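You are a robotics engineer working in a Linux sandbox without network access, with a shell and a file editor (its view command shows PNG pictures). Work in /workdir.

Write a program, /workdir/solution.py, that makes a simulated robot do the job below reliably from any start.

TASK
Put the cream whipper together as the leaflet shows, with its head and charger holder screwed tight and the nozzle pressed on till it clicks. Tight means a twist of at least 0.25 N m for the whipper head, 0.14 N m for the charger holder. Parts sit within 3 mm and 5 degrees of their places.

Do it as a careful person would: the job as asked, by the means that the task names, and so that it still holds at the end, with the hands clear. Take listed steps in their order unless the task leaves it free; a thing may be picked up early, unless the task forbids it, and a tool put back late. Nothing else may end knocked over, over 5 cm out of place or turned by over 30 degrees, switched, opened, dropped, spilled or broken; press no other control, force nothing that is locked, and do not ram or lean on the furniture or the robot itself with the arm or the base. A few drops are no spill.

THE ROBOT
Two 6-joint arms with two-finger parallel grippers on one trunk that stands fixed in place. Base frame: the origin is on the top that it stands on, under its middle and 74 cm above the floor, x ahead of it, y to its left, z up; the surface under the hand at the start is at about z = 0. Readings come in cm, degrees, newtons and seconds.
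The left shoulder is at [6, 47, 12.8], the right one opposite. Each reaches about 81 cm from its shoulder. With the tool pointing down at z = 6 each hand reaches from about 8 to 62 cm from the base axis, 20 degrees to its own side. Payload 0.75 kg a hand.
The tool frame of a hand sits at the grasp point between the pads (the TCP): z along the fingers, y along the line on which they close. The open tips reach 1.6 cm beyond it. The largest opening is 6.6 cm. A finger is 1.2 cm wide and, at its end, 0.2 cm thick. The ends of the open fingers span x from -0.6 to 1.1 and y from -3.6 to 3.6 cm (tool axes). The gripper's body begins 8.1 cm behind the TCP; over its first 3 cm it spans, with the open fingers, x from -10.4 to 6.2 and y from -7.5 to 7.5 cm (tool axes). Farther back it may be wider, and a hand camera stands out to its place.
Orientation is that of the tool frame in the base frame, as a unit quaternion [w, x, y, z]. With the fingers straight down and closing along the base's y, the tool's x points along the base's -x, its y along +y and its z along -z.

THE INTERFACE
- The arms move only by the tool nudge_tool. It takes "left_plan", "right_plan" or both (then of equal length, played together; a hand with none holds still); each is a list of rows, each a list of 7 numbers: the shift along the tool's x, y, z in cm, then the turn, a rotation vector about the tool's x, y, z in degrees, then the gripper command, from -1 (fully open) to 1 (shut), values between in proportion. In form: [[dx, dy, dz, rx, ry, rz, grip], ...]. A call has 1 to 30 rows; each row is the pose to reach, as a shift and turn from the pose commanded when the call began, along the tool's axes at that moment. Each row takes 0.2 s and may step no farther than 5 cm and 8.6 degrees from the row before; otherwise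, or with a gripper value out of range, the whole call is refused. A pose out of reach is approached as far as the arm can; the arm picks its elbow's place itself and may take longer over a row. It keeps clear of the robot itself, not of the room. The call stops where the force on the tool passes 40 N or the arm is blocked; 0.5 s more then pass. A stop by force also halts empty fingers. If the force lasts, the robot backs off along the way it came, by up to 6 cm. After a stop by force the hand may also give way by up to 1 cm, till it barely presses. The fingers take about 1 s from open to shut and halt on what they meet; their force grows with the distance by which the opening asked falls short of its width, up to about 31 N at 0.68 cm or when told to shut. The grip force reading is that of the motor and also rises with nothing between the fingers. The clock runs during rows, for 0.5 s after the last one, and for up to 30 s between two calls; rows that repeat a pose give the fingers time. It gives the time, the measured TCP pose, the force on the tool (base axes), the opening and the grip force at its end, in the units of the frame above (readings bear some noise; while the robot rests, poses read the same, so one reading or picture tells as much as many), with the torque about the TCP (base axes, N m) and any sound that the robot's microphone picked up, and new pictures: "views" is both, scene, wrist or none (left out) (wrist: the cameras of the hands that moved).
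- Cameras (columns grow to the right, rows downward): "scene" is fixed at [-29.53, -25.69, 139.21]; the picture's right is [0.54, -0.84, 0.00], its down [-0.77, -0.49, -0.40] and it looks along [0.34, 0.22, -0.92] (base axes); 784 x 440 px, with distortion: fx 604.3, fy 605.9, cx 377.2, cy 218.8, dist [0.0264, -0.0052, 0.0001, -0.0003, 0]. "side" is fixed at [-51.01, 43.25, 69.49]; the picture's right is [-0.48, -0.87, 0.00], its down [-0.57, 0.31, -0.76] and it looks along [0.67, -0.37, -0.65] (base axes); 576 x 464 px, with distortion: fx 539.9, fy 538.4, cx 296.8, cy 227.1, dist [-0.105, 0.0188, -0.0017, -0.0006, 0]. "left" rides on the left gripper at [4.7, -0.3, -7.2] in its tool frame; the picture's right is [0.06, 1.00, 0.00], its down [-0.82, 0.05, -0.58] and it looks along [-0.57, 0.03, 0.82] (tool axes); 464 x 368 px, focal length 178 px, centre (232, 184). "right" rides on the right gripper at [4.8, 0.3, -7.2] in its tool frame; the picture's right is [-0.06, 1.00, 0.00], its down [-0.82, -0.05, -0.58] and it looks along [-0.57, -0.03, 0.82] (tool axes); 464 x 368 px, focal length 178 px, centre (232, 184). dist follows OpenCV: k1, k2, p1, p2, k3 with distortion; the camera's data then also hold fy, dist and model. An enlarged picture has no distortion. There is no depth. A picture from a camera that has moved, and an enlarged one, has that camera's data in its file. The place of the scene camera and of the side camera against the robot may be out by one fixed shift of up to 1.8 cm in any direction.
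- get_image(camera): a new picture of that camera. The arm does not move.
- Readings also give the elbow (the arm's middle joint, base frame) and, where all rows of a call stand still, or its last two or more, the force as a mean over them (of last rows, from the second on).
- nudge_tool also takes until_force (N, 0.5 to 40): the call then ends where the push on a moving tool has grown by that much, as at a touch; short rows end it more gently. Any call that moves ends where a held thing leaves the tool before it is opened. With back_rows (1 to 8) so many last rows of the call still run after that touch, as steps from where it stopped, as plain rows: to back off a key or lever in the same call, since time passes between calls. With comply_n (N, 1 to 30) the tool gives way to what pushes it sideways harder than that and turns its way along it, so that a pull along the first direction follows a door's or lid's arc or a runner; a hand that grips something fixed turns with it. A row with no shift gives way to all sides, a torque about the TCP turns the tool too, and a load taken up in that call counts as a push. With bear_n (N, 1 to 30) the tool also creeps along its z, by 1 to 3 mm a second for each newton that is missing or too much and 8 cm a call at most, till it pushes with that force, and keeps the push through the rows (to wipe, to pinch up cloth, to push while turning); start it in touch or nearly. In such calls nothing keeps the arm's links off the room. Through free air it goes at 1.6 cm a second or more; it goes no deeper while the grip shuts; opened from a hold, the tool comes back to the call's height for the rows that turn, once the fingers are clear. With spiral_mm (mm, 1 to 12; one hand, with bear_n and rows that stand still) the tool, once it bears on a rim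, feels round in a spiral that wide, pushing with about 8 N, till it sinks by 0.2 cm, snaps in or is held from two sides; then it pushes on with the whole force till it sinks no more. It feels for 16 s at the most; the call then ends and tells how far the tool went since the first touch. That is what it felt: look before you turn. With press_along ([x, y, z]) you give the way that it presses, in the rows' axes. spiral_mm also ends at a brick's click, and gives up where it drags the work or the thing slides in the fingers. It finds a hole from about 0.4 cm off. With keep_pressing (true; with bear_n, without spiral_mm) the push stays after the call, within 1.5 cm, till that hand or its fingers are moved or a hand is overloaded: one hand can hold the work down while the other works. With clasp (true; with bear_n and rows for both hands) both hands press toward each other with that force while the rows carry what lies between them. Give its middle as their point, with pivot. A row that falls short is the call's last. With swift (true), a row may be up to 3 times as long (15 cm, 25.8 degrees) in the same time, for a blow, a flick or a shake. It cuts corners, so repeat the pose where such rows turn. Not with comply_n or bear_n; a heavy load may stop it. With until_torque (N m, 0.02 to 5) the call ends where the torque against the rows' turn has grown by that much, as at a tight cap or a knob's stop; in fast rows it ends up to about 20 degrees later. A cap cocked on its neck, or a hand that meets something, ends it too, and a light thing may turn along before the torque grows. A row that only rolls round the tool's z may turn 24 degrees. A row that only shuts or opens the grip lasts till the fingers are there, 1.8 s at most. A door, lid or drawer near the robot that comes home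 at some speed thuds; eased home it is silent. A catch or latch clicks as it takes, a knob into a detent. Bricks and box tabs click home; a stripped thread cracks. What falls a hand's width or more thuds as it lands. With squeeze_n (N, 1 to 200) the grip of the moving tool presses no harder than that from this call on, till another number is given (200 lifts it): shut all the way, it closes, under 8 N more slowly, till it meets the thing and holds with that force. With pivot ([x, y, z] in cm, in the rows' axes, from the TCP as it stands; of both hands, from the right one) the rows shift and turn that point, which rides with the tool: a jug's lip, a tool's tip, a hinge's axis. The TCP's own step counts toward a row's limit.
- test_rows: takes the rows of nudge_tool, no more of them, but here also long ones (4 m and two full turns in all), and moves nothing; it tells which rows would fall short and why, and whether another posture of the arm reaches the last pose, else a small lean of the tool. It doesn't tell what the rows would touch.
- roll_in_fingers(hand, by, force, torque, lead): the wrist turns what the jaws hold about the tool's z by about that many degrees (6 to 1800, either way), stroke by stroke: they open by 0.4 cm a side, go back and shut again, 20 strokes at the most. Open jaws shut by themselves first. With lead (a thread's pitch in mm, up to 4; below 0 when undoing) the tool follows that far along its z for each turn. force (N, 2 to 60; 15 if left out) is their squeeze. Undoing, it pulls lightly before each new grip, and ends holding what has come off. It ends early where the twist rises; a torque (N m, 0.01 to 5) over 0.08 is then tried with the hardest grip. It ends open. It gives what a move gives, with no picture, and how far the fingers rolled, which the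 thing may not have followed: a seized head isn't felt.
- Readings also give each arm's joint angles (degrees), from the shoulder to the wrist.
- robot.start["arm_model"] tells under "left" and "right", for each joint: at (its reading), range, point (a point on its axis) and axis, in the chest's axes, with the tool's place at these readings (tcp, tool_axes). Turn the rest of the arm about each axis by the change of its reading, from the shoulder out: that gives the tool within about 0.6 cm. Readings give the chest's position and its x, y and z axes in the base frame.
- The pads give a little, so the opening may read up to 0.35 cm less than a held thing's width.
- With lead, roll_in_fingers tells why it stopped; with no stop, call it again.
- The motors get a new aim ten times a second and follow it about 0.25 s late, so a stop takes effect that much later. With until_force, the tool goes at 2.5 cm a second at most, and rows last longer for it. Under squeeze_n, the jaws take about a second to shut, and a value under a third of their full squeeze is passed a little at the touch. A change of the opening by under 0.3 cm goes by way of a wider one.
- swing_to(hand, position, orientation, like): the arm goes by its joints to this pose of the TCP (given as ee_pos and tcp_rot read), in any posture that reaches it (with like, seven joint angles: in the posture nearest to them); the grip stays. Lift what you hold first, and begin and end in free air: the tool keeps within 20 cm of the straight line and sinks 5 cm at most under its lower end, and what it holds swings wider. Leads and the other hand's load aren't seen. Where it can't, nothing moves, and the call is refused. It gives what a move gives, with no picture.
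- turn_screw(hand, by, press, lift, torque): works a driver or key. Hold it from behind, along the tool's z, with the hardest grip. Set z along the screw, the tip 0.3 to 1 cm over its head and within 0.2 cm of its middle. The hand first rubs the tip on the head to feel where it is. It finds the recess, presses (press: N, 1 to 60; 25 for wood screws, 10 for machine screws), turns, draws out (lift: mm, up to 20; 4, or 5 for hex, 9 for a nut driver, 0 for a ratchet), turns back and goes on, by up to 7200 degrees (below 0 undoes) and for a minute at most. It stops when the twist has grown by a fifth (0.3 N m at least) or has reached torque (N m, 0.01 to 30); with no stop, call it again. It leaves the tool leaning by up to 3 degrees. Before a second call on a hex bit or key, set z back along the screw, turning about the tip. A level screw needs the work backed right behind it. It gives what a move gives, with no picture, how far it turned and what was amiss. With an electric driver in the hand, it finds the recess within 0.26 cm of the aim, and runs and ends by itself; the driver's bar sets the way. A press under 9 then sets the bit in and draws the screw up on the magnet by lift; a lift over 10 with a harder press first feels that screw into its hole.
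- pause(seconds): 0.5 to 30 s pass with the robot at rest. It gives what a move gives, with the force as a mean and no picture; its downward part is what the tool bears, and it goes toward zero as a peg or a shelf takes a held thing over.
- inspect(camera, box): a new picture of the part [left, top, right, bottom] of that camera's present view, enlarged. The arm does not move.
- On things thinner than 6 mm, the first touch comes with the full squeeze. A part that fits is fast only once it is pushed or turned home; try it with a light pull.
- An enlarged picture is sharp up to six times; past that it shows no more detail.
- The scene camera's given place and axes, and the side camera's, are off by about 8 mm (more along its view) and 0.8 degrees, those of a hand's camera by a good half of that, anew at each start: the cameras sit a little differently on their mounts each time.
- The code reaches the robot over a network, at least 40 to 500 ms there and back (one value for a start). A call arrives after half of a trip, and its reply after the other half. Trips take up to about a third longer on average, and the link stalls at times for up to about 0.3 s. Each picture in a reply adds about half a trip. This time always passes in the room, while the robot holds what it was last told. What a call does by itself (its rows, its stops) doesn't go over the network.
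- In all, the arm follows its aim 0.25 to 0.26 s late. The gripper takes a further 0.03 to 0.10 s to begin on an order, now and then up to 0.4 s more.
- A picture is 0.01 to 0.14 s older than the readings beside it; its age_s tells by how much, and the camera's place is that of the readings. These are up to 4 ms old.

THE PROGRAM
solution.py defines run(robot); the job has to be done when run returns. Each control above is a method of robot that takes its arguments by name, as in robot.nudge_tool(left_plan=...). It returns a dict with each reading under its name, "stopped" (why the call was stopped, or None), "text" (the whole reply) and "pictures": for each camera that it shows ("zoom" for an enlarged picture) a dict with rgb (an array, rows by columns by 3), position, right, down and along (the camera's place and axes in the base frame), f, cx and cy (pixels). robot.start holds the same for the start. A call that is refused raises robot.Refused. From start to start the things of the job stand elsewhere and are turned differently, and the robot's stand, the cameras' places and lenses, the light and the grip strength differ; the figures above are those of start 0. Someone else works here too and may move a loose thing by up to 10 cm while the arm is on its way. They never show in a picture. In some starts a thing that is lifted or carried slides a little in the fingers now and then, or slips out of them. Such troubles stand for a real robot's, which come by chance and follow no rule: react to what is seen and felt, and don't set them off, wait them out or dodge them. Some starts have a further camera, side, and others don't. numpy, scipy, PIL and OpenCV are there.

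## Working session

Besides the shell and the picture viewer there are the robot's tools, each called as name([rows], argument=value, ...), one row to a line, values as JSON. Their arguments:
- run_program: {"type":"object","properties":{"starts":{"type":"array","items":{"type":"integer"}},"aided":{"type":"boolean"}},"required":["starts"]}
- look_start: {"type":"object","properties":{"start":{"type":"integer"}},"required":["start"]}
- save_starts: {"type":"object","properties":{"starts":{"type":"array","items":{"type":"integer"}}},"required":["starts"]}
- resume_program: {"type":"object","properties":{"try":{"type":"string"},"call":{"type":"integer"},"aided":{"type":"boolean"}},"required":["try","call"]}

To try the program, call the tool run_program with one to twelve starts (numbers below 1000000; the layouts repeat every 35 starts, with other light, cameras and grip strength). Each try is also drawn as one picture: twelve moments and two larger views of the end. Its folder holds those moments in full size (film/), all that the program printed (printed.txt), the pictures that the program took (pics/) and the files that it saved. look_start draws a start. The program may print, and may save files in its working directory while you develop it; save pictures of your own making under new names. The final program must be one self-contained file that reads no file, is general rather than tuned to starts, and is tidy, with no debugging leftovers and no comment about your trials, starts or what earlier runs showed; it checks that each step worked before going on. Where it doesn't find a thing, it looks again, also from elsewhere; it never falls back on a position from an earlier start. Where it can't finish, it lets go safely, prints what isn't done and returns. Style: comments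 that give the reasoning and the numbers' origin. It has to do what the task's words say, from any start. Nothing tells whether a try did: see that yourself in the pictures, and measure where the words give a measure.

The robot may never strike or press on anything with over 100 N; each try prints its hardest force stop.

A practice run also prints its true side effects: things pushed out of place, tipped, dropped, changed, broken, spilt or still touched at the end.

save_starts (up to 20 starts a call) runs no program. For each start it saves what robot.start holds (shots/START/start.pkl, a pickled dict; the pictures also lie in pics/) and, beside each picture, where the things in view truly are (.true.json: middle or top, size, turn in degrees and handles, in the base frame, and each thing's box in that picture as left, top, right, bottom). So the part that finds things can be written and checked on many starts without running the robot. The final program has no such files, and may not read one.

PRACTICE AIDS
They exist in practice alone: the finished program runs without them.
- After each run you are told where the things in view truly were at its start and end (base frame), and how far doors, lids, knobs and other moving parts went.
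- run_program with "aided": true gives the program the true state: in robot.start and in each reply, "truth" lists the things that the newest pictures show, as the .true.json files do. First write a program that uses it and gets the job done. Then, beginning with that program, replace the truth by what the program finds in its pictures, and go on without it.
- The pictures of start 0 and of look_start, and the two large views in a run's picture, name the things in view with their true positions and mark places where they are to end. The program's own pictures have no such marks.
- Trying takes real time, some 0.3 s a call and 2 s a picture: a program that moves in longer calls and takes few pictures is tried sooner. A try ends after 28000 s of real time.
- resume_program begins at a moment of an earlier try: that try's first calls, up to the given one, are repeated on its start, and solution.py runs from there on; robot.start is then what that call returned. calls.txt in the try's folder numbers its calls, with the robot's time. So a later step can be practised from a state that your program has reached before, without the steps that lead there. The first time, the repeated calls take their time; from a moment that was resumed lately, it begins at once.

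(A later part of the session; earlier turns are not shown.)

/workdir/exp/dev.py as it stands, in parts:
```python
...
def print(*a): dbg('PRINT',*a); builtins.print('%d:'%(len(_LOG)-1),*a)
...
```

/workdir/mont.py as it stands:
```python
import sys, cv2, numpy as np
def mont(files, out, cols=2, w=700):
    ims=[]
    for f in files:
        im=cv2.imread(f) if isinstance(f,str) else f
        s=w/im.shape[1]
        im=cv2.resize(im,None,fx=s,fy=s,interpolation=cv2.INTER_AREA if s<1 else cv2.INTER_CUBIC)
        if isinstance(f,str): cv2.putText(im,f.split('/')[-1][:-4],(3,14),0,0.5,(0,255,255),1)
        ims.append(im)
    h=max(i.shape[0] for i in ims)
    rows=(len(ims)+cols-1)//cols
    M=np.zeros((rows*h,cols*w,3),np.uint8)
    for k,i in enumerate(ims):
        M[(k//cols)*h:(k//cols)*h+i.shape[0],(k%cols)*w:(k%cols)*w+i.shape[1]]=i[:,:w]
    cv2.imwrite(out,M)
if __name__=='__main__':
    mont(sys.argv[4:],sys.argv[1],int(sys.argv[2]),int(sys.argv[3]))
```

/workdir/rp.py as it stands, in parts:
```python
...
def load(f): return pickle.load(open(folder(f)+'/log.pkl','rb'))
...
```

```bash
cd /workdir; cat src/j_job.py src/z_run.py exp/dev.py; cat rp.py; cat dv.py
```

```text
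# ---------------------------------------------------------------- the job

# Where the right hand looks from (x, y, heading); the left one mirrors them. The first three calibrate the arm.
LOOKOUTS = ((16, -29, 90), (9, -18, 30), (22, -15, 150), (-3, -22, 115), (14, -19, -40), (4, -18, -150), (22, -4, 60))


class Job:
    """The leaflet's steps. Each begins from what is known at the time, so after a mishap it can simply begin again."""

    def __init__(self, robot):
        survey = Survey()
        self.robot, self.arms = robot, {side: Arm(robot, side, survey) for side in SHOULDER}
        self.eyes = Eyes(robot, survey, self.arms)
        self.plan = Planner(self.arms, self.eyes)
        self.calibrated = False
        self.worker = self.site = None  # the arm that turns and presses, and where the bottle stood when it was chosen
        self.helper = self.way_out = None  # the arm that holds the bottle just now, and the poses by which it came
        self.turned = dict(head=0.0, holder=0.0)
        self.fast = set()  # the parts that are tight or clicked home

    def undone(self):
        steps = [("gasket", "in"), ("head", "on"), ("head", "tight"), ("charger", "in"), ("holder", "on"),
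                 ("holder", "tight"), ("nozzle", "home")]
        return [(name, state) for name, state in steps
                if name not in (self.fast if state in ("tight", "home") else self.eyes.built)]

    def advance(self):
        """Do the next step, or what is needed before it."""
        name, state = self.undone()[0]
        lost = self.eyes.lost()
        if not self.calibrated:
            self.take_stock()
        elif name in lost or self.eyes.top in lost:
            self.seek(name, self.eyes.top)
        elif self.site is None or norm(self.eyes.pose("bottle").p - self.site) > 2:
            self.choose_site()
        elif state == "tight":
            self.screw(name)
        else:
            self.bring(name)

    # ------------------------------------------------------------ getting about

    def travel(self, arm, pose, like=PARK):
        goal = arm.solve([pose], like)
        if goal is None:
            raise Mishap(f"a pose is out of the {arm.side} arm's reach")
        arm.swing(self.plan.room(arm, self.eyes.things()).route(goal[0]))

    def park(self, *arms):
        for arm in arms:
            if arm is self.helper:
                self.release()
            if np.abs(arm.angles - PARK).max() > 4:
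                arm.swing(self.plan.room(arm, self.eyes.things()).route(PARK))

    def look_from(self, arm, x, y, heading):
        mirror = -1 if arm.side == "left" else 1
        room = self.plan.room(arm, self.eyes.things())
        for z in (24, 31):
            pose = Pose((x, mirror * y, z), hand(mirror * heading))
            if room.gap(arm.solve([pose], PARK), OPEN) > 3.5:  # so far may an arm be off before it is calibrated
                self.travel(arm, pose)
                self.eyes.look(arm)
                return

    def take_stock(self):
        self.park(*self.arms.values())
        self.eyes.scan()
        for arm in self.arms.values():
            for lookout in LOOKOUTS[:3]:
                self.look_from(arm, *lookout)
            self.park(arm)
        self.calibrated = True
        if self.eyes.lost():
            self.seek(*self.eyes.lost())

    def seek(self, *names):
        """Look for things with the fixed cameras, then with the hands from all round."""
        def missing():
            return [name for name in self.eyes.lost() if name in names]

        self.park(*self.arms.values())
        self.eyes.scan()
        for arm in self.arms.values():
            for lookout in LOOKOUTS[::-1]:
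                if missing():
                    self.look_from(arm, *lookout)
            self.park(arm)
        if missing():
            raise Mishap(f"the {missing()[0]} is nowhere to be seen")

    def choose_site(self):
        self.park(*self.arms.values())
        self.worker, spot = self.plan.site(self.eyes.things())
        if spot is not None:
            way = self.plan.fetch("bottle", self.eyes.things(), self.arms.values(), spot=spot)
            self.pick("bottle", way)
            self.put(way.arm, spot)
        self.site = self.eyes.pose("bottle").p
        print(f"the {self.worker.side} arm builds the whipper at {self.site[:2].round()}")

    # ------------------------------------------------------------ taking and setting down

    def close_on(self, arm, name):
        arm.shut()
        if abs(arm.width - GRIPS[name].width) > 0.25:
            raise Mishap(f"the fingers closed to {arm.width:.1f} cm, which is not the {name}")

    def pick(self, name, way):
        arm, eyes, grip = way.arm, self.eyes, GRIPS[name]
        planned, slant = eyes.pose(name), -way.tool.axis[2]
        near = (SHAPES[name].height - grip.height + 1.4) / slant  # the tips just clear of its top

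        def tool(back=0.0):
            return backed(grasp(name, eyes.pose(name), way.tool.R), back)

        self.park(*[other for other in self.arms.values() if other not in (arm, self.helper)])
        self.travel(arm, tool(way.hover))
        arm.open(opening_for(name))
        for back in (way.hover, near):
            arm.go(tool(back), within=0.6 if back > near else 0.15)
            eyes.sight(arm, name)
            room = self.plan.room(arm, without(eyes.things(), name))
            if (norm(eyes.pose(name).p - planned.p) > 1.5 or room.gap(arm.solve(line(arm.tool, tool())), arm.width) < 0.2
                    or name == "head" and abs(wrap(eyes.pose(name).yaw - planned.yaw)) > 10):
                raise Mishap(f"the {name} has to be taken another way")
        arm.go(tool(near), within=0.12)
        arm.go(tool(), step=1.0, within=0.1)
        self.close_on(arm, name)
        hold = arm.tool.inv() @ eyes.pose(name)
        arm.load, arm.hold = name, hold.moved((0, -hold(grip.height * UP)[1], 0))  # the pads have centred it
        del eyes.marks[name]
        arm.go(arm.tool.moved(2 * UP), step=0.7)
        arm.go(tool_up := arm.tool.moved((way.hover * slant - 2) * UP))
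        eyes.look(arm)

    def let_go(self, arm, name):
        arm.open(opening_for(name))
        arm.go(backed(arm.tool, 6), step=1.5)

    def put(self, arm, spot):
        """Stand the load on a spot of the table."""
        name, eyes = arm.load, self.eyes
        cost, heading = self.plan.setting(arm, name, arm.hold, eyes.things(), spot=spot)
        if cost == np.inf:
            raise Mishap(f"the {name} can't be put down there")
        self.travel(arm, carrying(arm.hold, heading, spot + 10 * UP))
        eyes.look(arm)
        if any(solid.distance(pose.inv()(spot + 0.5 * UP)) < SHAPES[name].radius + 1 for solid, pose in eyes.solids(eyes.things())):
            raise Mishap(f"the spot for the {name} is taken")
        arm.go(carrying(arm.hold, heading, spot + 1.0 * UP), within=0.12)
        arm.go(carrying(arm.hold, heading, spot - 0.12 * UP), step=0.3, touching=True)
        eyes.expect(name, Pose((arm.tool @ arm.hold).p * (1, 1, 0), spin((arm.tool @ arm.hold).yaw)), 0.2)
        self.let_go(arm, name)
        eyes.sight(arm, name)

    def bring(self, name):
        """Fetch a part and set it on the whipper; one that only the far arm can take is handed over by the table."""
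        arm = next((arm for arm in self.arms.values() if arm.load == name), None)
        if not arm:
            things, worker, other = self.eyes.things(), self.worker, self.plan.other(self.worker)
            way = self.plan.fetch(name, things, [worker] if name == "nozzle" else [worker, other])
            if self.helper:
                meanwhile = self.plan.fetch(name, things, [worker], beside=other.angles)
                if meanwhile and meanwhile.cost < way.cost + 1:
                    way = meanwhile
                else:
                    self.park(worker, other)
            if not way:
                return self.hand_over(name)
            self.pick(name, way)
            arm = way.arm
        if name == "nozzle":
            self.steady()
        self.mount(arm, name)

    def hand_over(self, name):
        way, spot = self.plan.handover(name, self.eyes.things(), self.worker)
        self.pick(name, way)
        self.put(way.arm, spot)

    def mount(self, arm, name):
        eyes, seat = self.eyes, SEATS[name]
        cost, heading = self.plan.setting(arm, name, arm.hold, eyes.things())
        if cost == np.inf:
            raise Mishap(f"the {name} can't be set on from here")

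        def tool(z, aside=0.0):
            return carrying(arm.hold, heading, seat_point(name, eyes.things(), z), aside)

        self.travel(arm, tool(seat.over + 3, seat.aside))
        eyes.look(arm)
        arm.go(tool(seat.over + 1.2, seat.aside), within=0.3)
        eyes.sight(arm, "gasket" if name == "head" else seat.on)
        if name == "head":
            eyes.expect("bottle", Pose(eyes.pose("gasket").p * (1, 1, 0)), 0.05)
        arm.go(tool(seat.over + 0.7), within=0.07)
        if seat.over > seat.entry + 1:
            arm.go(tool(seat.entry + 0.7), step=0.8, touching=True)
        arm.go(tool(seat.rest + (0.1 if name == "gasket" else -0.1)), step=0.3, touching=True)
        short = (arm.tool @ arm.hold).p[2] - seat_point(name, eyes.things(), seat.rest)[2]
        print(f"{name} short {short:.2f}")
        if short > 0.35:
            arm.go(tool(seat.over + 1.2))
            raise Mishap(f"the {name} stopped {short:.1f} cm above its seat")
        if name == "nozzle":
            self.press(arm)
        z = eyes.built[seat.on] + seat.rest - 0.5 * (name == "nozzle")
        eyes.add(name, Pose((*seat_point(name, eyes.things(), 0)[:2], z), spin((arm.tool @ arm.hold).yaw)))
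        self.let_go(arm, name)
        found = eyes.sight(arm, name)

    def press(self, arm):
        """Push the nozzle down, a little harder each time, till it is heard to click."""
        there = arm.solve([arm.tool.moved(-0.1 * UP)])
        for force in range(8, 33, 4):
            arm.follow(there, push=-force * UP, rest=1)
            if "snap" in arm.reply["text"] or "click" in arm.reply["text"]:
                self.fast.add("nozzle")
                break
        arm.follow(arm.solve([arm.tool]), touching=True)
        if "nozzle" not in self.fast:
            raise Mishap("the nozzle did not click")

    # ------------------------------------------------------------ holding the bottle and screwing

    def steady(self):
        """The other arm takes the bottle from the side, as it would otherwise spin or tip."""
        if self.helper:
            return
        arm, eyes = self.plan.other(self.worker), self.eyes
        self.park(self.worker)
        cost, heading = self.plan.steadying(arm, eyes.things())
        if cost == np.inf:
            self.site = None
            raise Mishap("the bottle can't be held where it stands")
        arm.open()
        self.travel(arm, stance(eyes.pose("bottle"), heading)[0], SIDEWAYS)
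        for i in (1, 2):
            arm.go(stance(eyes.pose("bottle"), heading)[i], within=0.3)
            eyes.sight_flank(arm)
        poses = stance(eyes.pose("bottle"), heading)
        arm.go(backed(poses[3], 4.5), within=0.1)
        self.helper, self.way_out = arm, poses[2::-1]
        arm.go(poses[3], step=0.7)
        arm.shut()
        eyes.loosen()
        if abs(arm.width - 6) > 0.3:
            raise Mishap("the fingers did not close on the bottle")

    def release(self):
        arm, self.helper = self.helper, None
        arm.open()
        for pose in self.way_out:
            arm.go(pose, step=1.2)
        self.eyes.loosen()

    def screw(self, name):
        """Turn a part down its thread stroke by stroke, until the wrist feels the twist asked for."""
        arm, eyes, thread = self.worker, self.eyes, THREADS[name]
        self.steady()
        clear = SHAPES[name].height - GRIPS[name].height + 1.3
        outward = bearing(eyes.pose(name).p - SHOULDER[arm.side])

        def tool(lift):  # as far back as the wrist can roll, with the fingers beside the lever
            poses = [grasp(name, eyes.pose(name), hand(outward + back)) for back in range(160, -30, -5)]
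            return next(pose for pose in poses if name != "head" or misses_lever(pose, eyes.pose(name))).moved(lift * UP)

        self.travel(arm, tool(clear + 2))
        arm.open(opening_for(name))
        above = True
        while name not in self.fast:
            if self.turned[name] > thread.travel + 400:
                raise Mishap(f"the {name} does not get tight")
            if above:
                arm.go(tool(clear), within=0.3)
                eyes.sight(arm, name)
                arm.go(tool(clear), within=0.1)
            arm.go(tool(0), step=1.0, within=0.1)
            self.close_on(arm, name)
            before = arm.angles[5]
            if self.stroke(arm, name) >= thread.enough:
                self.fast.add(name)
            turned = arm.angles[5] - before
            self.turned[name] += turned
            seat = SEATS[name]
            z = eyes.built[seat.on] + seat.rest - thread.lead * min(self.turned[name], thread.travel) / 360
            eyes.add(name, Pose((*eyes.pose(name).p[:2], z), spin(eyes.pose(name).yaw - turned)))
            arm.open(opening_for(name))
            above = name == "head" or name in self.fast
            arm.go(arm.tool.moved(clear * above * UP), step=1.2)
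            if name not in self.fast:  # the roll back is longer than half a turn, so it goes by the joints
                arm.swing(arm.solve([tool(clear * above)], PARK))
        eyes.sight(arm, name)

    def stroke(self, arm, name):
        """Roll as far as the wrist goes or until the part is tight; returns the twist that it has borne (N m)."""
        thread, start, roll, axis = THREADS[name], arm.tool, arm.angles[5], self.eyes.pose(name).p

        def path(degrees):  # about the part's own axis, sinking with the thread
            return arm.solve([Pose(axis - thread.lead * d / 360 * UP, spin(-d)) @ Pose(-axis) @ start for d in degrees])

        end, twists = 160 - roll, [0.0]
        while (done := arm.angles[5] - roll) < end - 5:
            brisk = np.clip(thread.travel - 50 - self.turned[name], done, end)  # slowly where it is due to seat
            degrees = [*np.arange(done + 7.5, brisk, 7.5), *np.arange(brisk, end, 2.5)]
            if arm.follow(path(degrees), touching=True, until_torque=0.13):
                break
            done, twists, width = arm.angles[5] - roll, [0.0], arm.width
            for d in np.arange(done + 2.5, min(done + 30, end + 12), 2.5):
                arm.follow(path([d]), touching=True)
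                first = arm.twist
                arm.read(self.robot.pause(seconds=0.5))
                twists.append((first + arm.twist) / 2)
                slipping = arm.width < width - 0.05 or max(twists[-3:]) < max(twists)
                if twists[-1] >= thread.aim or slipping and max(twists) > 0.6 * thread.aim:
                    print(name, "turned", round(self.turned[name] + d), np.round(twists, 2), arm.width)
                    arm.follow(arm.solve([arm.tool]), touching=True)
                    return max(twists)
            print(name, "no rise", round(self.turned[name] + d), np.round(twists, 2))
        return max(twists)

    # ------------------------------------------------------------ mishaps

    def regroup(self):
        """Free the hands from whatever they touch, keeping a part that is still held."""
        for arm in self.arms.values():
            if arm is self.helper:
                continue
            if arm.load and abs(arm.width - GRIPS[arm.load].width) > 0.4:
                arm.load = None
            if not arm.load:
                arm.open(max(arm.width + 2, 4))
            if arm.tool.p[2] < 24:
                arm.go(backed(arm.tool, 6))


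def run(robot):
    job, mishaps = Job(robot), 0
    while job.undone() and mishaps < 6:
        try:
            job.advance()
        except Mishap as mishap:
            print(mishap)
            mishaps += 1
            job.regroup()
    job.park(job.worker, *job.arms.values())
    print("not done: " + ", ".join(" ".join(step) for step in job.undone()) if job.undone() else "the whipper is together")


# ================= development wrapper (not part of the final program)
import pickle, time, traceback, builtins
np.set_printoptions(precision=2, suppress=True, linewidth=170)
_N={'whipper bottle':'bottle','whipper gasket':'gasket','whipper head':'head','gas charger':'charger','charger holder':'holder','whipper nozzle':'nozzle','charger block':'block'}
_LOG=[]; _TXT=[]; _T={}; _ST={'t':0}
def dbg(*a): _TXT.append('%3d %4.0f '%(len(_LOG)-1,_ST['t'])+' '.join(str(x) for x in a))
def print(*a): dbg('PRINT',*a); builtins.print('%d:'%(len(_LOG)-1),*a)
def _tp(t):
    R=spin(t['yaw']); p=vec(*t['centre'][:2],t['foot_top_z'][0])
    return Pose(p-R@vec(0,.65,0) if 'head' in t['name'] else p,R)
def _pack(r):
    r=dict(r); r['pictures']={k:dict(p,rgb=cv2.imencode('.png',p['rgb'])[1]) for k,p in (r.get('pictures') or {}).items()}; return r
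class _Spy:
    def __init__(s,robot): s._r=robot; s.start=robot.start; s.Refused=robot.Refused; s._note('start',{},robot.start)
    def _note(s,n,k,r):
        _LOG.append((n,k,_pack(r))); _ST['t']=r.get('time',_ST['t'])
        if r.get('pictures'): _T.clear(); _T.update({_N[t['name']]:t for t in r.get('truth',[]) if t['name'] in _N})
        x=[l for l in r['text'].split('\n') if l.startswith(('heard','stopped'))]
        if x: dbg('REPLY',x)
    def __getattr__(s,n):
        def f(**k):
            r=getattr(s._r,n)(**k); s._note(n,k,r); return r
        return f
def _trace(cls,name,after=None):
    f=getattr(cls,name)
    def g(self,*a,**k):
        if not after: dbg('>>',name,*[getattr(x,'side',x if isinstance(x,(str,int,float,np.ndarray)) else '%s lean %.0f cost %.1f'%(x.arm.side,angle_between(x.tool.axis,-UP),x.cost) if isinstance(x,Fetch) else '') for x in a])
        r=f(self,*a,**k)
        if after: after(self,r,*a)
        return r
    setattr(cls,name,g)
def _err(E,n):
    if n not in _T or n not in E.marks: return ''
    t=_tp(_T[n]); return '%s'%(E.pose(n).p-t.p)[:2]+('y%.0f'%wrap(E.pose(n).yaw-t.yaw) if n=='head' else '')+(' TILT%d'%_T[n]['tilt'] if _T[n]['tilt']>1 else '')
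def _upd(E,seen,view): dbg('  view',view.name,' '.join('%s:%.2f%s'%(n[:3],f.merit,_err(E,n)) for n,f in seen.items()),'LOST %s'%E.lost() if E.lost() else '')
def _sig(E,f,arm,n): dbg('  sight',n,'%.2f'%f.merit,_err(E,n),'fit-mark',f.pose.p-E.pose(n).p,'tilt %.1f'%angle_between(f.pose.axis,UP),'true z',_T[n]['foot_top_z'] if n in _T else '')
def _inh(E,f,arm,view):
    n=arm.load; P=arm.tool@arm.hold; t=_T.get(n)
    dbg('  hand',n,'%.2f'%f.merit,'pinch',arm.hold(GRIPS[n].height*UP),'axis',arm.hold.axis,'w',arm.width,*(('err',P(SHAPES[n].middle+(vec(0,.65,0) if n=='head' else 0))-t['centre'],'tilt %.1f/%d'%(angle_between(P.axis,UP),t['tilt'])) if t else ()))
for _n in 'take_stock seek choose_site pick put hand_over mount press steady release screw stroke regroup'.split(): _trace(Job,_n)
_trace(Eyes,'sight_flank',lambda E,f,arm:_sig(E,f,arm,'bottle')); _trace(Eyes,'update',_upd); _trace(Eyes,'sight',_sig); _trace(Eyes,'in_hand',_inh)
_trace(Job,'take_stock',lambda J,r:[dbg('  cal',h,J.eyes.survey[h,'joints'],J.eyes.survey[h,'foot'],J.eyes.survey[h]) for h in SHOULDER])
_run=run
def run(robot):
    t=time.process_time()
    try: _run(_Spy(robot))
    except BaseException:
        print(traceback.format_exc()[-900:])
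    finally:
        builtins.print('cpu %.0f calls %d time %.0f'%(time.process_time()-t,len(_LOG),_ST['t']))
        if not _ST.get('replay'): pickle.dump(_LOG,open('log.pkl','wb')); open('dev.txt','w').write('\n'.join(_TXT)+'\n')
"""Offline replay: rp.replay(folder, upto, own=False) runs the current sources (or the run's own solution.py) on the logged replies."""
import sys,glob,pickle,cv2,numpy as np,os
from mont import mont
class Stop(BaseException): pass
def unpack(r):
    r=dict(r); r['pictures']={k:dict(p,rgb=cv2.imdecode(p['rgb'],1)) for k,p in r['pictures'].items()}; return r
def folder(n): return n if os.path.isdir(str(n)) else sorted(glob.glob(f'/workdir/runs/{n}'+('*' if 'start' not in str(n) else '')))[0]
def load(f): return pickle.load(open(folder(f)+'/log.pkl','rb'))
class Robot:
    class Refused(Exception): pass
    def __init__(s,L,upto,hook): s.L=L; s.i=0; s.hook=hook; s.miss=0; s.upto=upto; s.start=unpack(L[0][2])
    def __getattr__(s,n):
        def f(**k):
            if s.i>=min(s.upto,len(s.L)-1): raise Stop
            if s.L[s.i+1][0]!=n:
                s.miss+=1
                if s.miss>25: print('DIVERGED at',s.i,n,s.L[s.i+1][0]); raise Stop
                if n in('nudge_tool','pause'): return unpack(next(s.L[j][2] for j in range(s.i,-1,-1) if 'time' in s.L[j][2]))
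                while s.L[s.i+1][0]!=n: s.i+=1
            s.i+=1
            if s.hook: s.hook(s.i)
            return unpack(s.L[s.i][2])
        return f
def source(f=None):
    G={'__name__':'sol'}
    for p in [folder(f)+'/solution.py'] if f else sorted(glob.glob('/workdir/src/[a-z]_*.py'))+['/workdir/exp/dev.py']: exec(compile(open(p).read(),p,'exec'),G)
    return G
def replay(f,upto=10**9,own=True,hook=None):
    """returns (globals, job, log); stops before call upto+1"""
    G=source(f if own else None); L=load(f); G['_ST']['replay']=1
    J=G['Job']; init=J.__init__; box=[]
    def i2(self,*a): box.append(self); init(self,*a)
    J.__init__=i2
    try: G['_run'](G['_Spy'](Robot(L,upto,hook and (lambda i:hook(G,box[0],L,i)))))
    except Stop: pass
    return G,box[0],L
def pic(L,i):
    r=unpack(L[i][2]); return next(iter(r['pictures'].values()))
def draw(G,view,items,S=2,gain=1.3,col=(0,255,0),im=None):
    if im is None: im=np.clip(cv2.resize(view.rgb[...,::-1],None,fx=S,fy=S,interpolation=cv2.INTER_CUBIC)*float(gain),0,255).astype('u1')
    for sh,po in items:
        o=G['Outline'](view,sh,po,[x for x in items if x[1] is not po],spacing=8/S)
        for u in (o.uv+.5)*S-.5: cv2.circle(im,tuple(np.int32(u*16)),12,col,-1,cv2.LINE_AA,4)
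    return im
def sheet(f,calls,out='/workdir/v/m.png',cols=4,w=400):
    L=load(f); ims=[]
    for i in calls:
        if i<len(L) and L[i][2]['pictures']:
            im=np.clip(pic(L,i)['rgb'][...,::-1]*1.2,0,255).astype('u1').copy(); cv2.putText(im,str(i),(3,16),0,.6,(0,255,255),2); ims.append(im)
    mont(ims,out,cols,w)
if __name__=='__main__':
    a=sys.argv[2:]; calls=[]
    for x in a: calls+=list(range(int(x.split('-')[0]),int(x.split('-')[-1])+1))
    sheet(sys.argv[1],calls)
import sys,glob,pickle,json,time,os
for _f in sorted(glob.glob('/workdir/src/[a-k]_*.py')): exec(compile(open(_f).read(),_f,'exec'))
from mont import mont
np.set_printoptions(precision=2, suppress=True, linewidth=170)
SH={'whipper bottle':BOTTLE,'whipper gasket':GASKET,'whipper head':HEAD,'gas charger':CHARGER,'charger holder':HOLDER,'whipper nozzle':NOZZLE}
def q2R(q): return Rotation.from_quat([q[1], q[2], q[3], q[0]]).as_matrix()
def tpose(t):
    p=vec(*t['centre'][:2],t['foot_top_z'][0]); R=spin(t['yaw'])
    if 'head' in t['name']: p=p-R@vec(0,0.65,0)
    return Pose(p,R)
def draw(view,items,S=2,gain=1.3,col=(0,255,0),im=None):
    if im is None: im=np.clip(cv2.resize(view.rgb[...,::-1],None,fx=S,fy=S,interpolation=cv2.INTER_CUBIC)*float(gain),0,255).astype('u1')
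    for sh,po in items:
        o=Outline(view,sh,po,[x for x in items if x[1] is not po],spacing=8/S)
        for u in (o.uv+.5)*S-.5: cv2.circle(im,tuple(np.int32(u*16)),12,col,-1,cv2.LINE_AA,4)
    return im
def crop(im,view,P,half,S=2):
    u=(view.pixels(P)+.5)*S; h=int(half*view.scale(P)*S)
    return cv2.getRectSubPix(im,(2*h,2*h),tuple(map(float,u)))
def qfit(view,sh,po,sig,reach=30,others=()):
    sig=np.array(sig,float)
    if reach:
        o=Outline(view,sh,po,others,clip=False); s,m=o.best_shift(reach)
        c=po(sh.middle); d=view.rays(view.pixels(c)+s); po=po.moved(view.pose.p+d*((c-view.pose.p)@view.pose.axis)-c)
    x=np.zeros(6)
    for r in (8,6,4,3,2,1.5,1.5):
        o=Outline(view,sh,po,others); e,w=o.offsets(r); J=o.sensitivity(po.p)
        w=w/(1+(e/(r/2))**2)
        dx=np.linalg.solve(J.T@(w[:,None]*J)/4+np.diag(sig**-2),J.T@(w*e)/4-x/sig**2); x+=dx; po=po.moved(dx[:3],dx[3:])
    return po,float((w*(abs(e)<1.2)).mean())
SH.update({'charger block':BLOCK,'leaflet':LEAFLET})
def LOG(s): return pickle.load(open(f'/workdir/runs/{"020" if s<10 else "021"}_start{s}/log.pkl','rb'))
def CAM(s,k):
    C=pickle.load(open('/workdir/cams.pkl','rb')); L=LOG(s)
    v=View(L[0][1]['pictures']['side'] if k=='side' else L[1][1]['pictures']['scene']); v.pose=Pose(*C[s,k]); return v,C[s]
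```

```bash
cd /workdir; ls runs | tail -5; ls runs/023*; cat runs/023*/dev.txt | cut -c1-190
```

```text
021_start17
021_start18
021_start19
022_start6
023_start6
calls.txt
dev.txt
film.png
log.pkl
printed.txt
solution.py
  0    0   view scene gas:0.75[-0.07 -0.08] blo:0.63 cha:0.60[0.17 0.18] bot:0.38[-0.28 -0.12] hol:0.84[-0.02  0.02] hea:0.50[-0.06 -0.08]y0 LOST ['nozzle']
  0    0 >> take_stock
  2    6   view scene gas:0.74[-0.16 -0.09] blo:0.63 cha:0.60[0.08 0.21] bot:0.38[-0.36 -0.13] hol:0.85[-0.13  0.02] hea:0.51[-0.16 -0.09]y0 LOST ['nozzle']
  3    6   view scene gas:0.88[-0.02 -0.33] bot:0.91[-0.17 -0.36] hol:0.92[-0.01 -0.24] noz:0.58[ 0.03 -0.24] 
  5   15   view left gas:0.65[ 0.05 -0.93] cha:0.29[ 0.23 -0.67] noz:0.31[ 0.12 -0.83] blo:0.56[ 0.12 -0.52] 
  7   23   view left blo:0.54[-0.46  0.23] cha:0.43[-0.35  0.17] hol:0.94[-0.53 -0.05] 
  9   30   view left blo:0.58[-0.24 -0.25] cha:0.45[-0.16 -0.3 ] hol:0.49[-0.31 -0.44] hea:0.38[-0.33 -0.52]y0 noz:0.36[-0.2  -0.46] 
 12   44   view right gas:0.86[ 0.08 -0.51] cha:0.60[ 0.12 -0.3 ] bot:0.53[-0.05 -0.53] noz:0.35[ 0.1  -0.42] blo:0.71[ 0.22 -0.59] 
 14   50   view right gas:0.88[ 0.17 -0.32] bot:0.58[ 0.09 -0.35] hol:0.92[ 0.13 -0.28] hea:0.64[ 0.16 -0.38]y1 noz:0.37[ 0.18 -0.26] 
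 16   57   view right gas:0.92[ 0.34 -0.32] cha:0.65[ 0.31 -0.17] bot:0.59[ 0.26 -0.35] hol:0.76[ 0.28 -0.31] noz:0.49[ 0.31 -0.26] 
 18   65   cal left [ 1.48 -0.61  0.22 -1.91  1.19  2.07] [0.12 0.09 0.  ] [-0.08 -0.08  0.18  0.29 -0.   -0.1 ]
 18   65   cal right [ 0.78  0.33 -0.49 -2.55 -0.74 -0.42] [-0.13 -0.1   0.01] [ 0.41 -0.31 -0.74  0.07  0.34 -0.06]
 18   65 >> choose_site
 18   65 >> pick bottle right lean 0 cost 0.1
 23   88   view right gas:0.90[ 0.37 -0.33] blo:0.72[ 0.39 -0.42] cha:0.66[ 0.32 -0.16] bot:0.60[ 0.29 -0.37] hol:0.84[ 0.3  -0.32] hea:0.60[ 0.36 -0.42]y1 noz:0.33[ 0.34 -0.26] 
 23   88   sight bottle 0.60 [ 0.27 -0.37] fit-mark [-0.   -0.02  0.03] tilt 0.3 true z [0.0, 13.4]
 25   90   view right gas:0.83[ 0.36 -0.33] blo:0.73[ 0.37 -0.4 ] cha:0.68[ 0.32 -0.16] bot:0.77[ 0.27 -0.37] hea:0.57[ 0.36 -0.41]y1 noz:0.42[ 0.34 -0.26] 
 25   90   sight bottle 0.77 [ 0.27 -0.34] fit-mark [ 0.02 -0.01 -0.01] tilt 0.2 true z [0.0, 13.4]
 35  100   hand bottle 0.70 pinch [ 0.22 -0.03  1.3 ] axis [ 0.  0. -1.] w 4.64 err [ 0.32 -0.37  0.01] tilt 0.4/0
 35  100   view right blo:0.72[ 0.39 -0.42] cha:0.75[ 0.32 -0.16] hol:0.80[ 0.3  -0.33] hea:0.58[ 0.38 -0.41]y1 
 35  100 >> put right [ 30. -26.   0.]
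 37  106   hand bottle 0.68 pinch [ 0.21 -0.03  1.32] axis [ 0.  0. -1.] w 4.64 err [ 0.39 -0.38 -0.06] tilt 0.1/0
 37  106   view right gas:0.89[ 0.31 -0.32] cha:0.73[ 0.29 -0.16] hol:0.93[ 0.26 -0.3 ] 
 43  113   view right gas:0.85[ 0.32 -0.25] bot:0.69[ 0.37 -0.29] 
 43  113   sight bottle 0.69 [ 0.34 -0.37] fit-mark [ 0.    0.01 -0.08] tilt 0.2 true z [0.0, 13.4]
 43  113 PRINT the right arm builds the whipper at [ 30. -26.]
 43  113 >> pick gasket right lean 0 cost 0.1
 47  119   view right gas:0.91[ 0.31 -0.25] hol:0.96[ 0.27 -0.24] noz:0.54[ 0.31 -0.19] bot:0.85[ 0.36 -0.34] 
 47  119   sight gasket 0.91 [ 0.29 -0.27] fit-mark [ 0.    0.01 -0.06] tilt 0.1 true z [0.0, 1.1]
 50  122   view right gas:0.87[ 0.3  -0.27] noz:0.55[ 0.31 -0.19] bot:0.96[ 0.37 -0.33] 
 50  122   sight gasket 0.87 [ 0.33 -0.25] fit-mark [ 0.01  0.02 -0.07] tilt 0.4 true z [0.0, 1.1]
 59  132   hand gasket 0.61 pinch [ 0.15 -0.01  1.43] axis [ 0.07 -0.01 -1.  ] w 4.6 err [ 0.34 -0.19 -0.24] tilt 3.7/0
 59  132   view right hol:0.96[ 0.27 -0.23] bot:0.83[ 0.38 -0.33] 
 59  132 >> mount right gasket
 61  138   hand gasket 0.66 pinch [ 0.14 -0.02  1.45] axis [ 0.07 -0.   -1.  ] w 4.6 err [ 0.4  -0.21 -0.31] tilt 0.9/3
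 61  138   view right bot:0.78[ 0.39 -0.32] 
 63  139   hand gasket 0.68 pinch [ 0.14 -0.03  1.46] axis [ 0.07  0.   -1.  ] w 4.6 err [ 0.42 -0.16 -0.33] tilt 0.3/4
 63  139   view right bot:0.89[ 0.4 -0.3] 
 63  139   sight bottle 0.89 [ 0.42 -0.26] fit-mark [ 0.02  0.05 -0.09] tilt 0.4 true z [0.0, 13.4]
 68  145 PRINT gasket short 0.11
 71  148   view right bot:0.45[ 0.42 -0.25] gas:0.73[ 0.39 -0.19] TILT6 
 71  148   sight gasket 0.73 [ 0.3  -0.27] TILT6 fit-mark [ 0.08  0.08 -0.13] tilt 0.4 true z [12.7, 14.5]
 71  148 >> pick head right lean 0 cost 0.1
 75  157   view right hol:0.91[ 0.29 -0.21] hea:0.68[ 0.36 -0.28]y1 
 75  157   sight head 0.68 [ 0.38 -0.25]y0 fit-mark [-0.02  0.05 -0.27] tilt 0.2 true z [0.0, 4.4]
 77  159   view right hea:0.74[ 0.35 -0.24]y0 
 77  159   sight head 0.74 [ 0.33 -0.23]y0 fit-mark [-0.01  0.02 -0.08] tilt 0.3 true z [0.0, 4.4]
 84  168   hand head 0.65 pinch [ 0.24 -0.03  1.34] axis [ 0.01 -0.   -1.  ] w 5.73 err [ 0.28 -0.27 -0.03] tilt 0.2/0
 84  168   view right  
 84  168 >> mount right head
 87  178   hand head 0.66 pinch [ 0.23 -0.03  1.35] axis [ 0.01 -0.   -1.  ] w 5.73 err [ 0.41 -0.24  0.02] tilt 0.9/0
 87  178   view right gas:0.78[ 0.33 -0.25] TILT6 
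 89  179   hand head 0.64 pinch [ 0.23 -0.03  1.35] axis [ 0.01 -0.   -1.  ] w 5.73 err [ 0.4  -0.26  0.03] tilt 0.1/1
 89  179   view right gas:0.85[ 0.34 -0.24] TILT6 
 89  179   sight gasket 0.85 [ 0.35 -0.22] TILT6 fit-mark [-0.   -0.    0.11] tilt 0.4 true z [12.7, 14.5]
 91  183 PRINT head short 0.04
 94  185   view right hea:0.80[ 0.35 -0.19]y1 
 94  185   sight head 0.80 [ 0.37 -0.23]y0 fit-mark [ 0.01  0.03 -0.1 ] tilt 0.4 true z [12.8, 17.2]
 94  185 >> screw head
 94  185 >> steady
101  204   sight bottle 0.55 [ 0.39 -0.11] fit-mark [0.8  0.63 0.  ] tilt 0.7 true z [0.0, 13.4]
103  206   sight bottle 0.64 [ 0.43 -0.06] fit-mark [-0.01 -0.02  0.  ] tilt 0.4 true z [0.0, 13.4]
112  224   view right noz:0.61[ 0.13 -0.14] hea:0.61[ 0.29 -0.26]y0 
112  224   sight head 0.61 [ 0.27 -0.25]y0 fit-mark [-0.   -0.03 -0.08] tilt 0.1 true z [12.8, 17.2]
115  229 >> stroke right head
123  257   view right noz:0.37[ 0.14 -0.14] hea:0.75[ 0.29 -0.21]y1 
123  257   sight head 0.75 [ 0.29 -0.21]y1 fit-mark [-0.    0.02 -0.01] tilt 0.3 true z [12.5, 16.9]
128  264 >> stroke right head
137  293   view right noz:0.63[ 0.14 -0.12] hea:0.70[ 0.27 -0.26]y0 
137  293   sight head 0.70 [ 0.25 -0.36]y0 fit-mark [-0.    0.04 -0.08] tilt 0.4 true z [12.4, 16.8]
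141  299 >> stroke right head
149  326   view right noz:0.31[ 0.14 -0.13] hea:0.60[ 0.26 -0.2 ]y0 
149  326   sight head 0.60 [ 0.27 -0.21]y-0 fit-mark [-0.02  0.07 -0.1 ] tilt 0.3 true z [12.1, 16.5]
160  338 >> stroke right head
169  369   view right noz:0.63[ 0.14 -0.13] hea:0.61[ 0.28 -0.22]y0 
169  369   sight head 0.61 [ 0.28 -0.22]y0 fit-mark [-0.01 -0.02 -0.05] tilt 0.2 true z [11.9, 16.3]
172  373 >> stroke right head
174  381 REPLY ['stopped in row 3 (right hand): the torque grew by the amount asked; the commanded pose is now the measured one']
178  385 PRINT head turned 1152 [0.   0.28 0.58] 5.56
182  389   view right hol:0.69[ 0.16 -0.37] noz:0.35[ 0.17 -0.21] hea:0.39[ 0.33 -0.3 ]y-32 TILT3 
182  389   sight head 0.39 [ 0.27 -0.07]y-32 TILT3 fit-mark [ 0.07 -0.13  0.23] tilt 0.2 true z [11.8, 16.7]
184  398 >> release
190  416 >> pick charger right lean 0 cost 0.1
195  428   view right blo:0.79[ 0.16 -0.38] cha:0.70[ 0.14 -0.27] noz:0.57[ 0.18 -0.24] 
195  428   sight charger 0.70 [0.58 0.29] fit-mark [-0.44 -0.49 -0.53] tilt 1.0 true z [0.0, 6.5]
198  431   view right blo:0.86[ 0.15 -0.35] cha:0.74[ 0.16 -0.33] noz:0.68[ 0.17 -0.23] 
198  431   sight charger 0.74 [ 0.14 -0.35] fit-mark [-0.02  0.14 -0.45] tilt 0.1 true z [0.0, 6.5]
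213  446   hand charger 0.47 pinch [ 0.25 -0.04  1.54] axis [ 0. -0. -1.] w 1.6 err [ 0.17 -0.3  -0.1 ] tilt 0.6/0
213  446   view right blo:0.74[ 0.14 -0.34] noz:0.56[ 0.17 -0.23] 
213  446 >> mount right charger
216  455   hand charger 0.41 pinch [ 0.21 -0.02  1.61] axis [ 0.01 -0.   -1.  ] w 1.6 err [ 0.45 -0.25 -0.22] tilt 0.6/0
216  455   view right blo:0.67[ 0.16 -0.36] noz:0.47[ 0.19 -0.25] hea:0.42[ 0.31 -0.36]y-24 
219  458   hand charger 0.39 pinch [ 0.17 -0.02  1.63] axis [ 0.02  0.   -1.  ] w 1.6 err [ 0.5  -0.17 -0.17] tilt 1.0/0
219  458   view right blo:0.69[ 0.16 -0.36] noz:0.51[ 0.19 -0.25] hea:0.43[ 0.3  -0.33]y-23 
219  458   sight head 0.43 [ 0.29 -0.31]y-21 fit-mark [ 0.01  0.01 -0.23] tilt 0.3 true z [11.9, 16.3]
222  463 PRINT charger short 1.04
223  464 PRINT the charger stopped 1.0 cm above its seat
223  464 >> regroup
225  466 >> mount right charger
227  468   hand charger 0.39 pinch [ 0.12 -0.02  1.52] axis [-0.05  0.   -1.  ] w 1.6 err [ 0.54 -0.1  -0.24] tilt 3.6/6
227  468   view right blo:0.68[ 0.16 -0.36] noz:0.45[ 0.19 -0.25] hea:0.44[ 0.3  -0.32]y-21 
229  470   hand charger 0.42 pinch [ 0.16 -0.02  1.55] axis [-0.1  0.  -1. ] w 1.6 err [ 0.5  -0.2  -0.24] tilt 2.9/3
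229  470   view right blo:0.70[ 0.16 -0.36] noz:0.49[ 0.19 -0.25] hea:0.46[ 0.31 -0.32]y-21 
229  470   sight head 0.46 [ 0.31 -0.31]y-20 fit-mark [ 0.01  0.01 -0.21] tilt 0.4 true z [11.9, 16.3]
237  479 PRINT charger short 1.06
238  479 PRINT the charger stopped 1.1 cm above its seat
238  479 >> regroup
240  482 >> mount right charger
242  483   hand charger 0.43 pinch [ 0.33 -0.03  1.72] axis [-0.12 -0.   -0.99] w 1.6 err [ 0.48 -0.21 -0.55] tilt 1.5/9
242  483   view right blo:0.68[ 0.17 -0.35] noz:0.49[ 0.19 -0.24] hea:0.45[ 0.31 -0.32]y-20 
244  485   hand charger 0.43 pinch [ 0.32 -0.03  1.78] axis [-0.12 -0.   -0.99] w 1.6 err [ 0.51 -0.18 -0.6 ] tilt 0.1/7
244  485   view right blo:0.69[ 0.17 -0.35] noz:0.51[ 0.19 -0.24] hea:0.47[ 0.31 -0.33]y-19 
244  485   sight head 0.47 [ 0.32 -0.33]y-19 fit-mark [ 0.01  0.01 -0.19] tilt 0.3 true z [11.9, 16.3]
246  489 PRINT charger short 0.75
247  490 PRINT the charger stopped 0.8 cm above its seat
247  490 >> regroup
249  492 >> mount right charger
251  494   hand charger 0.59 pinch [ 0.51 -0.04  2.1 ] axis [-0.1  -0.01 -1.  ] w 1.61 err [ 0.53 -0.17 -0.93] tilt 1.3/13
251  494   view right blo:0.68[ 0.17 -0.35] noz:0.43[ 0.19 -0.24] hea:0.44[ 0.31 -0.34]y-20 
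253  495   hand charger 0.56 pinch [ 0.48 -0.04  2.14] axis [-0.1  -0.01 -1.  ] w 1.61 err [ 0.46 -0.17 -1.01] tilt 0.2/14
253  495   view right blo:0.69[ 0.17 -0.35] noz:0.48[ 0.19 -0.24] hea:0.47[ 0.31 -0.33]y-19 
253  495   sight head 0.47 [ 0.31 -0.31]y-19 fit-mark [ 0.01  0.01 -0.2 ] tilt 0.4 true z [11.9, 16.3]
260  503 PRINT charger short 0.33
261  504 REPLY ['heard: thud, thud']
263  506   view right blo:0.73[ 0.21 -0.38] noz:0.42[ 0.22 -0.27] bot:0.37[ 0.37 -0.41] hea:0.71[ 0.36 -0.36]y1 
263  506 PRINT the charger does not show where it should
263  506 >> regroup
265  510 >> pick holder right lean 0 cost 0.1
269  518   view right hol:0.91[ 0.23 -0.42] 
269  518   sight holder 0.91 [ 0.24 -0.39] fit-mark [-0.01  0.04 -0.12] tilt 0.3 true z [0.0, 7.2]
272  521   view right hol:0.88[ 0.23 -0.41] 
272  521   sight holder 0.88 [ 0.23 -0.43] fit-mark [-0.    0.04 -0.04] tilt 0.3 true z [0.0, 7.2]
284  533   hand holder 0.66 pinch [ 0.28 -0.05  1.26] axis [ 0.03  0.   -1.  ] w 2.73 err [ 0.28 -0.5   0.05] tilt 1.4/0
284  533   view right  
284  533 >> mount right holder
287  543   hand holder 0.61 pinch [ 0.26 -0.04  1.28] axis [ 0.03  0.   -1.  ] w 2.73 err [ 0.41 -0.37  0.  ] tilt 0.5/1
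287  543   view right blo:0.69[ 0.21 -0.39] noz:0.38[ 0.22 -0.27] hea:0.64[ 0.35 -0.35]y1 
289  544   hand holder 0.59 pinch [ 0.27 -0.05  1.26] axis [ 0.03  0.01 -1.  ] w 2.73 err [ 0.42 -0.42  0.05] tilt 0.1/1
289  544   view right blo:0.67[ 0.21 -0.39] noz:0.42[ 0.22 -0.27] hea:0.68[ 0.35 -0.36]y1 
289  544   sight head 0.68 [ 0.37 -0.36]y1 fit-mark [ 0.    0.01 -0.36] tilt 0.3 true z [11.9, 16.3]
297  554 PRINT holder short 0.08
300  557   view right hea:0.57[ 0.35 -0.28]y1 hol:0.92[ 0.37 -0.38] 
300  557   sight holder 0.92 [ 0.39 -0.22] fit-mark [ 0.04 -0.11 -0.21] tilt 0.5 true z [15.7, 22.9]
300  557 >> screw holder
300  557 >> steady
307  577   sight bottle 0.64 [ 0.32 -0.36] fit-mark [0.06 0.11 0.  ] tilt 0.7 true z [0.0, 13.4]
309  579   sight bottle 0.50 [ 0.37 -0.33] fit-mark [ 0.01 -0.04  0.  ] tilt 0.1 true z [0.0, 13.4]
319  597   view right blo:0.82[ 0.17 -0.37] noz:0.52[ 0.2  -0.26] hea:0.51[ 0.41 -0.25]y4 hol:0.76[ 0.32 -0.34] 
319  597   sight holder 0.76 [ 0.28 -0.26] fit-mark [-0.02 -0.16 -0.18] tilt 0.5 true z [15.7, 22.9]
323  602 >> stroke right holder
335  635 >> stroke right holder
349  671 >> stroke right holder
358  704 >> stroke right holder
359  713 REPLY ['stopped in row 30 (right hand): the torque grew by the amount asked; the commanded pose is now the measured one']
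367  721 PRINT holder turned 1074 [0.   0.15 0.21 0.24 0.27] 2.75
371  724   view right noz:0.35[ 0.19 -0.25] hea:0.60[ 0.38 -0.24]y3 hol:0.88[ 0.35 -0.28] 
371  724   sight holder 0.88 [ 0.37 -0.28] fit-mark [ 0.02  0.08 -0.13] tilt 0.6 true z [15.1, 22.3]
372  732 >> release
378  748 >> pick nozzle right lean 15 cost 1.3
385  768   view right blo:0.80[ 0.16 -0.37] noz:0.49[ 0.19 -0.25] 
385  768   sight nozzle 0.49 [ 0.18 -0.25] fit-mark [-0.01  0.    0.03] tilt 0.4 true z [0.0, 4.4]
387  770   view right noz:0.43[ 0.19 -0.26] 
387  770   sight nozzle 0.43 [ 0.2  -0.28] fit-mark [ 0.01  0.04 -0.06] tilt 0.2 true z [0.0, 4.4]
393  778   hand nozzle 0.56 pinch [ 0.1  -0.04  1.48] axis [-0.26 -0.01 -0.96] w 1.34 err [ 0.32 -0.2  -0.15] tilt 0.9/1
393  778   view right blo:0.73[ 0.16 -0.37] 
393  778 >> steady
398  795 PRINT ading)[i], within=0.3)
    ~~~~~~^^^^^^^^^^^^^^^^^^^^^^^^^^^^^^^^^^^^^^^^^^^^^^^^^^^^^
  File "solution.py", line 918, in go
    self.follow(self.solve(line(self.tool, pose, step)), **options)
    ~~~~~~~~~~~^^^^^^^^^^^^^^^^^^^^^^^^^^^^^^^^^^^^^^^^^^^^^^^^^^^^
  File "solution.py", line 901, in follow
    done = self.send(aims + aims[-1:] * rest, **options)
  File "solution.py", line 882, in send
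    self.read(self.robot.nudge_tool(**{self.side + "_plan": rows}, **options))
              ~~~~~~~~~~~~~~~~~~~~~^^^^^^^^^^^^^^^^^^^^^^^^^^^^^^^^^^^^^^^^^^
  File "solution.py", line 1899, in f
    r=getattr(s._r,n)(**k); s._note(n,k,r); return r
           ~~~~~~~~~~~~^^
Refused: row 1 steps farther than a row can; nothing moved
```

```bash
cd /workdir; python3 -c "
import rp,numpy as np
L=rp.load('023')
for i in (84,85,86,87,88,115,116,117,118,119,120):
    n,k,r=L[i]; print(i,n,[(t['name'][-6:],t['centre'],t['yaw']) for t in r.get('truth',[]) if 'head' in t['name']], len(r.get('truth',[])))
print(L[87][2]['truth'])
"; cat runs/023*/calls.txt | sed -n '1,3p;390,400p'; ls -la --time-style=full-iso runs/022* runs/023*
```

```text
84 get_image [('r head', [-2.4, -19.6, 17.1], 170.0)] 8
85 nudge_tool [('r head', [28.5, -20.5, 19.3], 116.0)] 9
86 nudge_tool [('r head', [32.0, -22.6, 19.5], 110.0)] 9
87 get_image [('r head', [32.0, -22.6, 19.5], 110.0)] 9
88 nudge_tool [('r head', [32.3, -22.9, 17.5], 109.0)] 9
115 nudge_tool [('r head', [29.0, -26.1, 15.0], 109.0)] 8
116 nudge_tool [('r head', [30.1, -25.6, 14.9], -55.0)] 8
117 nudge_tool [('r head', [29.3, -26.5, 14.7], 155.0)] 8
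118 nudge_tool [('r head', [29.3, -26.5, 14.7], 154.0)] 8
119 nudge_tool [('r head', [29.3, -26.5, 14.7], 154.0)] 8
120 nudge_tool [('r head', [29.3, -26.5, 14.7], 154.0)] 8
[{'name': 'whipper bottle', 'centre': [29.6, -25.7, 6.7], 'size': [6.2, 6.2, 13.4], 'yaw': -124.0, 'tilt': 0, 'foot_top_z': [0.0, 13.4]}, {'name': 'whipper gasket', 'centre': [29.6, -25.8, 13.6], 'size': [4.7, 4.7, 1.1], 'yaw': 3.0, 'tilt': 6, 'foot_top_z': [12.7, 14.5]}, {'name': 'gas charger', 'centre': [9.3, 6.2, 3.3], 'size': [1.8, 1.8, 6.5], 'yaw': -153.0, 'tilt': 0, 'foot_top_z': [0.0, 6.5]}, {'name': 'whipper head', 'centre': [32.0, -22.6, 19.5], 'size': [5.8, 7.1, 4.4], 'yaw': 110.0, 'tilt': 0, 'foot_top_z': [17.3, 21.7]}, {'name': 'charger holder', 'centre': [4.7, -10.9, 3.6], 'size': [2.9, 2.9, 7.2], 'yaw': -18.0, 'tilt': 0, 'foot_top_z': [0.0, 7.2]}, {'name': 'whipper nozzle', 'centre': [24.1, -1.0, 2.2], 'size': [1.8, 1.7, 4.4], 'yaw': -99.0, 'tilt': 0, 'foot_top_z': [0.0, 4.4]}, {'name': 'leaflet', 'centre': [45.6, -13.0, 13.3], 'size': [42.0, 19.3, 26.5], 'yaw': -87.0, 'tilt': 0, 'foot_top_z': [0.0, 26.5]}, {'name': 'charger block', 'centre': [19.0, 10.0, 1.6], 'size': [6.0, 5.0, 3.2], 'yaw': -84.0, 'tilt': 0, 'foot_top_z': [0.0, 3.2]}, {'name': 'espresso cup', 'centre': [51.0, 21.0, 2.8], 'size': [8.4, 6.0, 5.6], 'yaw': -90.0, 'tilt': 0, 'foot_top_z': [0.0, 5.6], 'handles': [[51.0, 17.1, 3.7]]}]
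1 5.6 s nudge_tool
2 5.7 s get_image
3 7.4 s inspect
390 774.4 s nudge_tool
391 775.6 s nudge_tool
392 777.5 s nudge_tool
393 777.6 s get_image
394 784.8 s nudge_tool
395 788.3 s nudge_tool
396 789.1 s nudge_tool
397 794.2 s nudge_tool
398 795.2 s nudge_tool
runs/022_start6:
total 1224
drwxr-xr-x  2 agent agent    4096 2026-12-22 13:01:13.145790721 +0000 .
drwxr-xr-x 42 agent agent    4096 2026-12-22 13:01:13.145790721 +0000 ..
-rw-r--r--  1 agent agent    3479 1970-01-01 00:00:00.000000000 +0000 calls.txt
-rw-r--r--  1 agent agent 1135453 1970-01-01 00:00:00.000000000 +0000 film.png
-rw-r--r--  1 agent agent     474 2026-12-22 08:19:25.508561398 +0000 printed.txt
-rw-r--r--  1 agent agent   97679 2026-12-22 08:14:56.180131543 +0000 solution.py

runs/023_start6:
total 15968
drwxr-xr-x  2 agent agent     4096 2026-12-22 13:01:13.169790720 +0000 .
drwxr-xr-x 42 agent agent     4096 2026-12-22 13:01:13.145790721 +0000 ..
-rw-r--r--  1 agent agent     8920 1970-01-01 00:00:00.000000000 +0000 calls.txt
-rw-r--r--  1 agent agent    13969 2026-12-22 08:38:54.532818327 +0000 dev.txt
-rw-r--r--  1 agent agent  1156800 1970-01-01 00:00:00.000000000 +0000 film.png
-rw-r--r--  1 agent agent 15045055 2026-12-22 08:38:54.528508899 +0000 log.pkl
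-rw-r--r--  1 agent agent     1433 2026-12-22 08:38:54.496508900 +0000 printed.txt
-rw-r--r--  1 agent agent    98425 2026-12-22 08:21:21.802276129 +0000 solution.py
```

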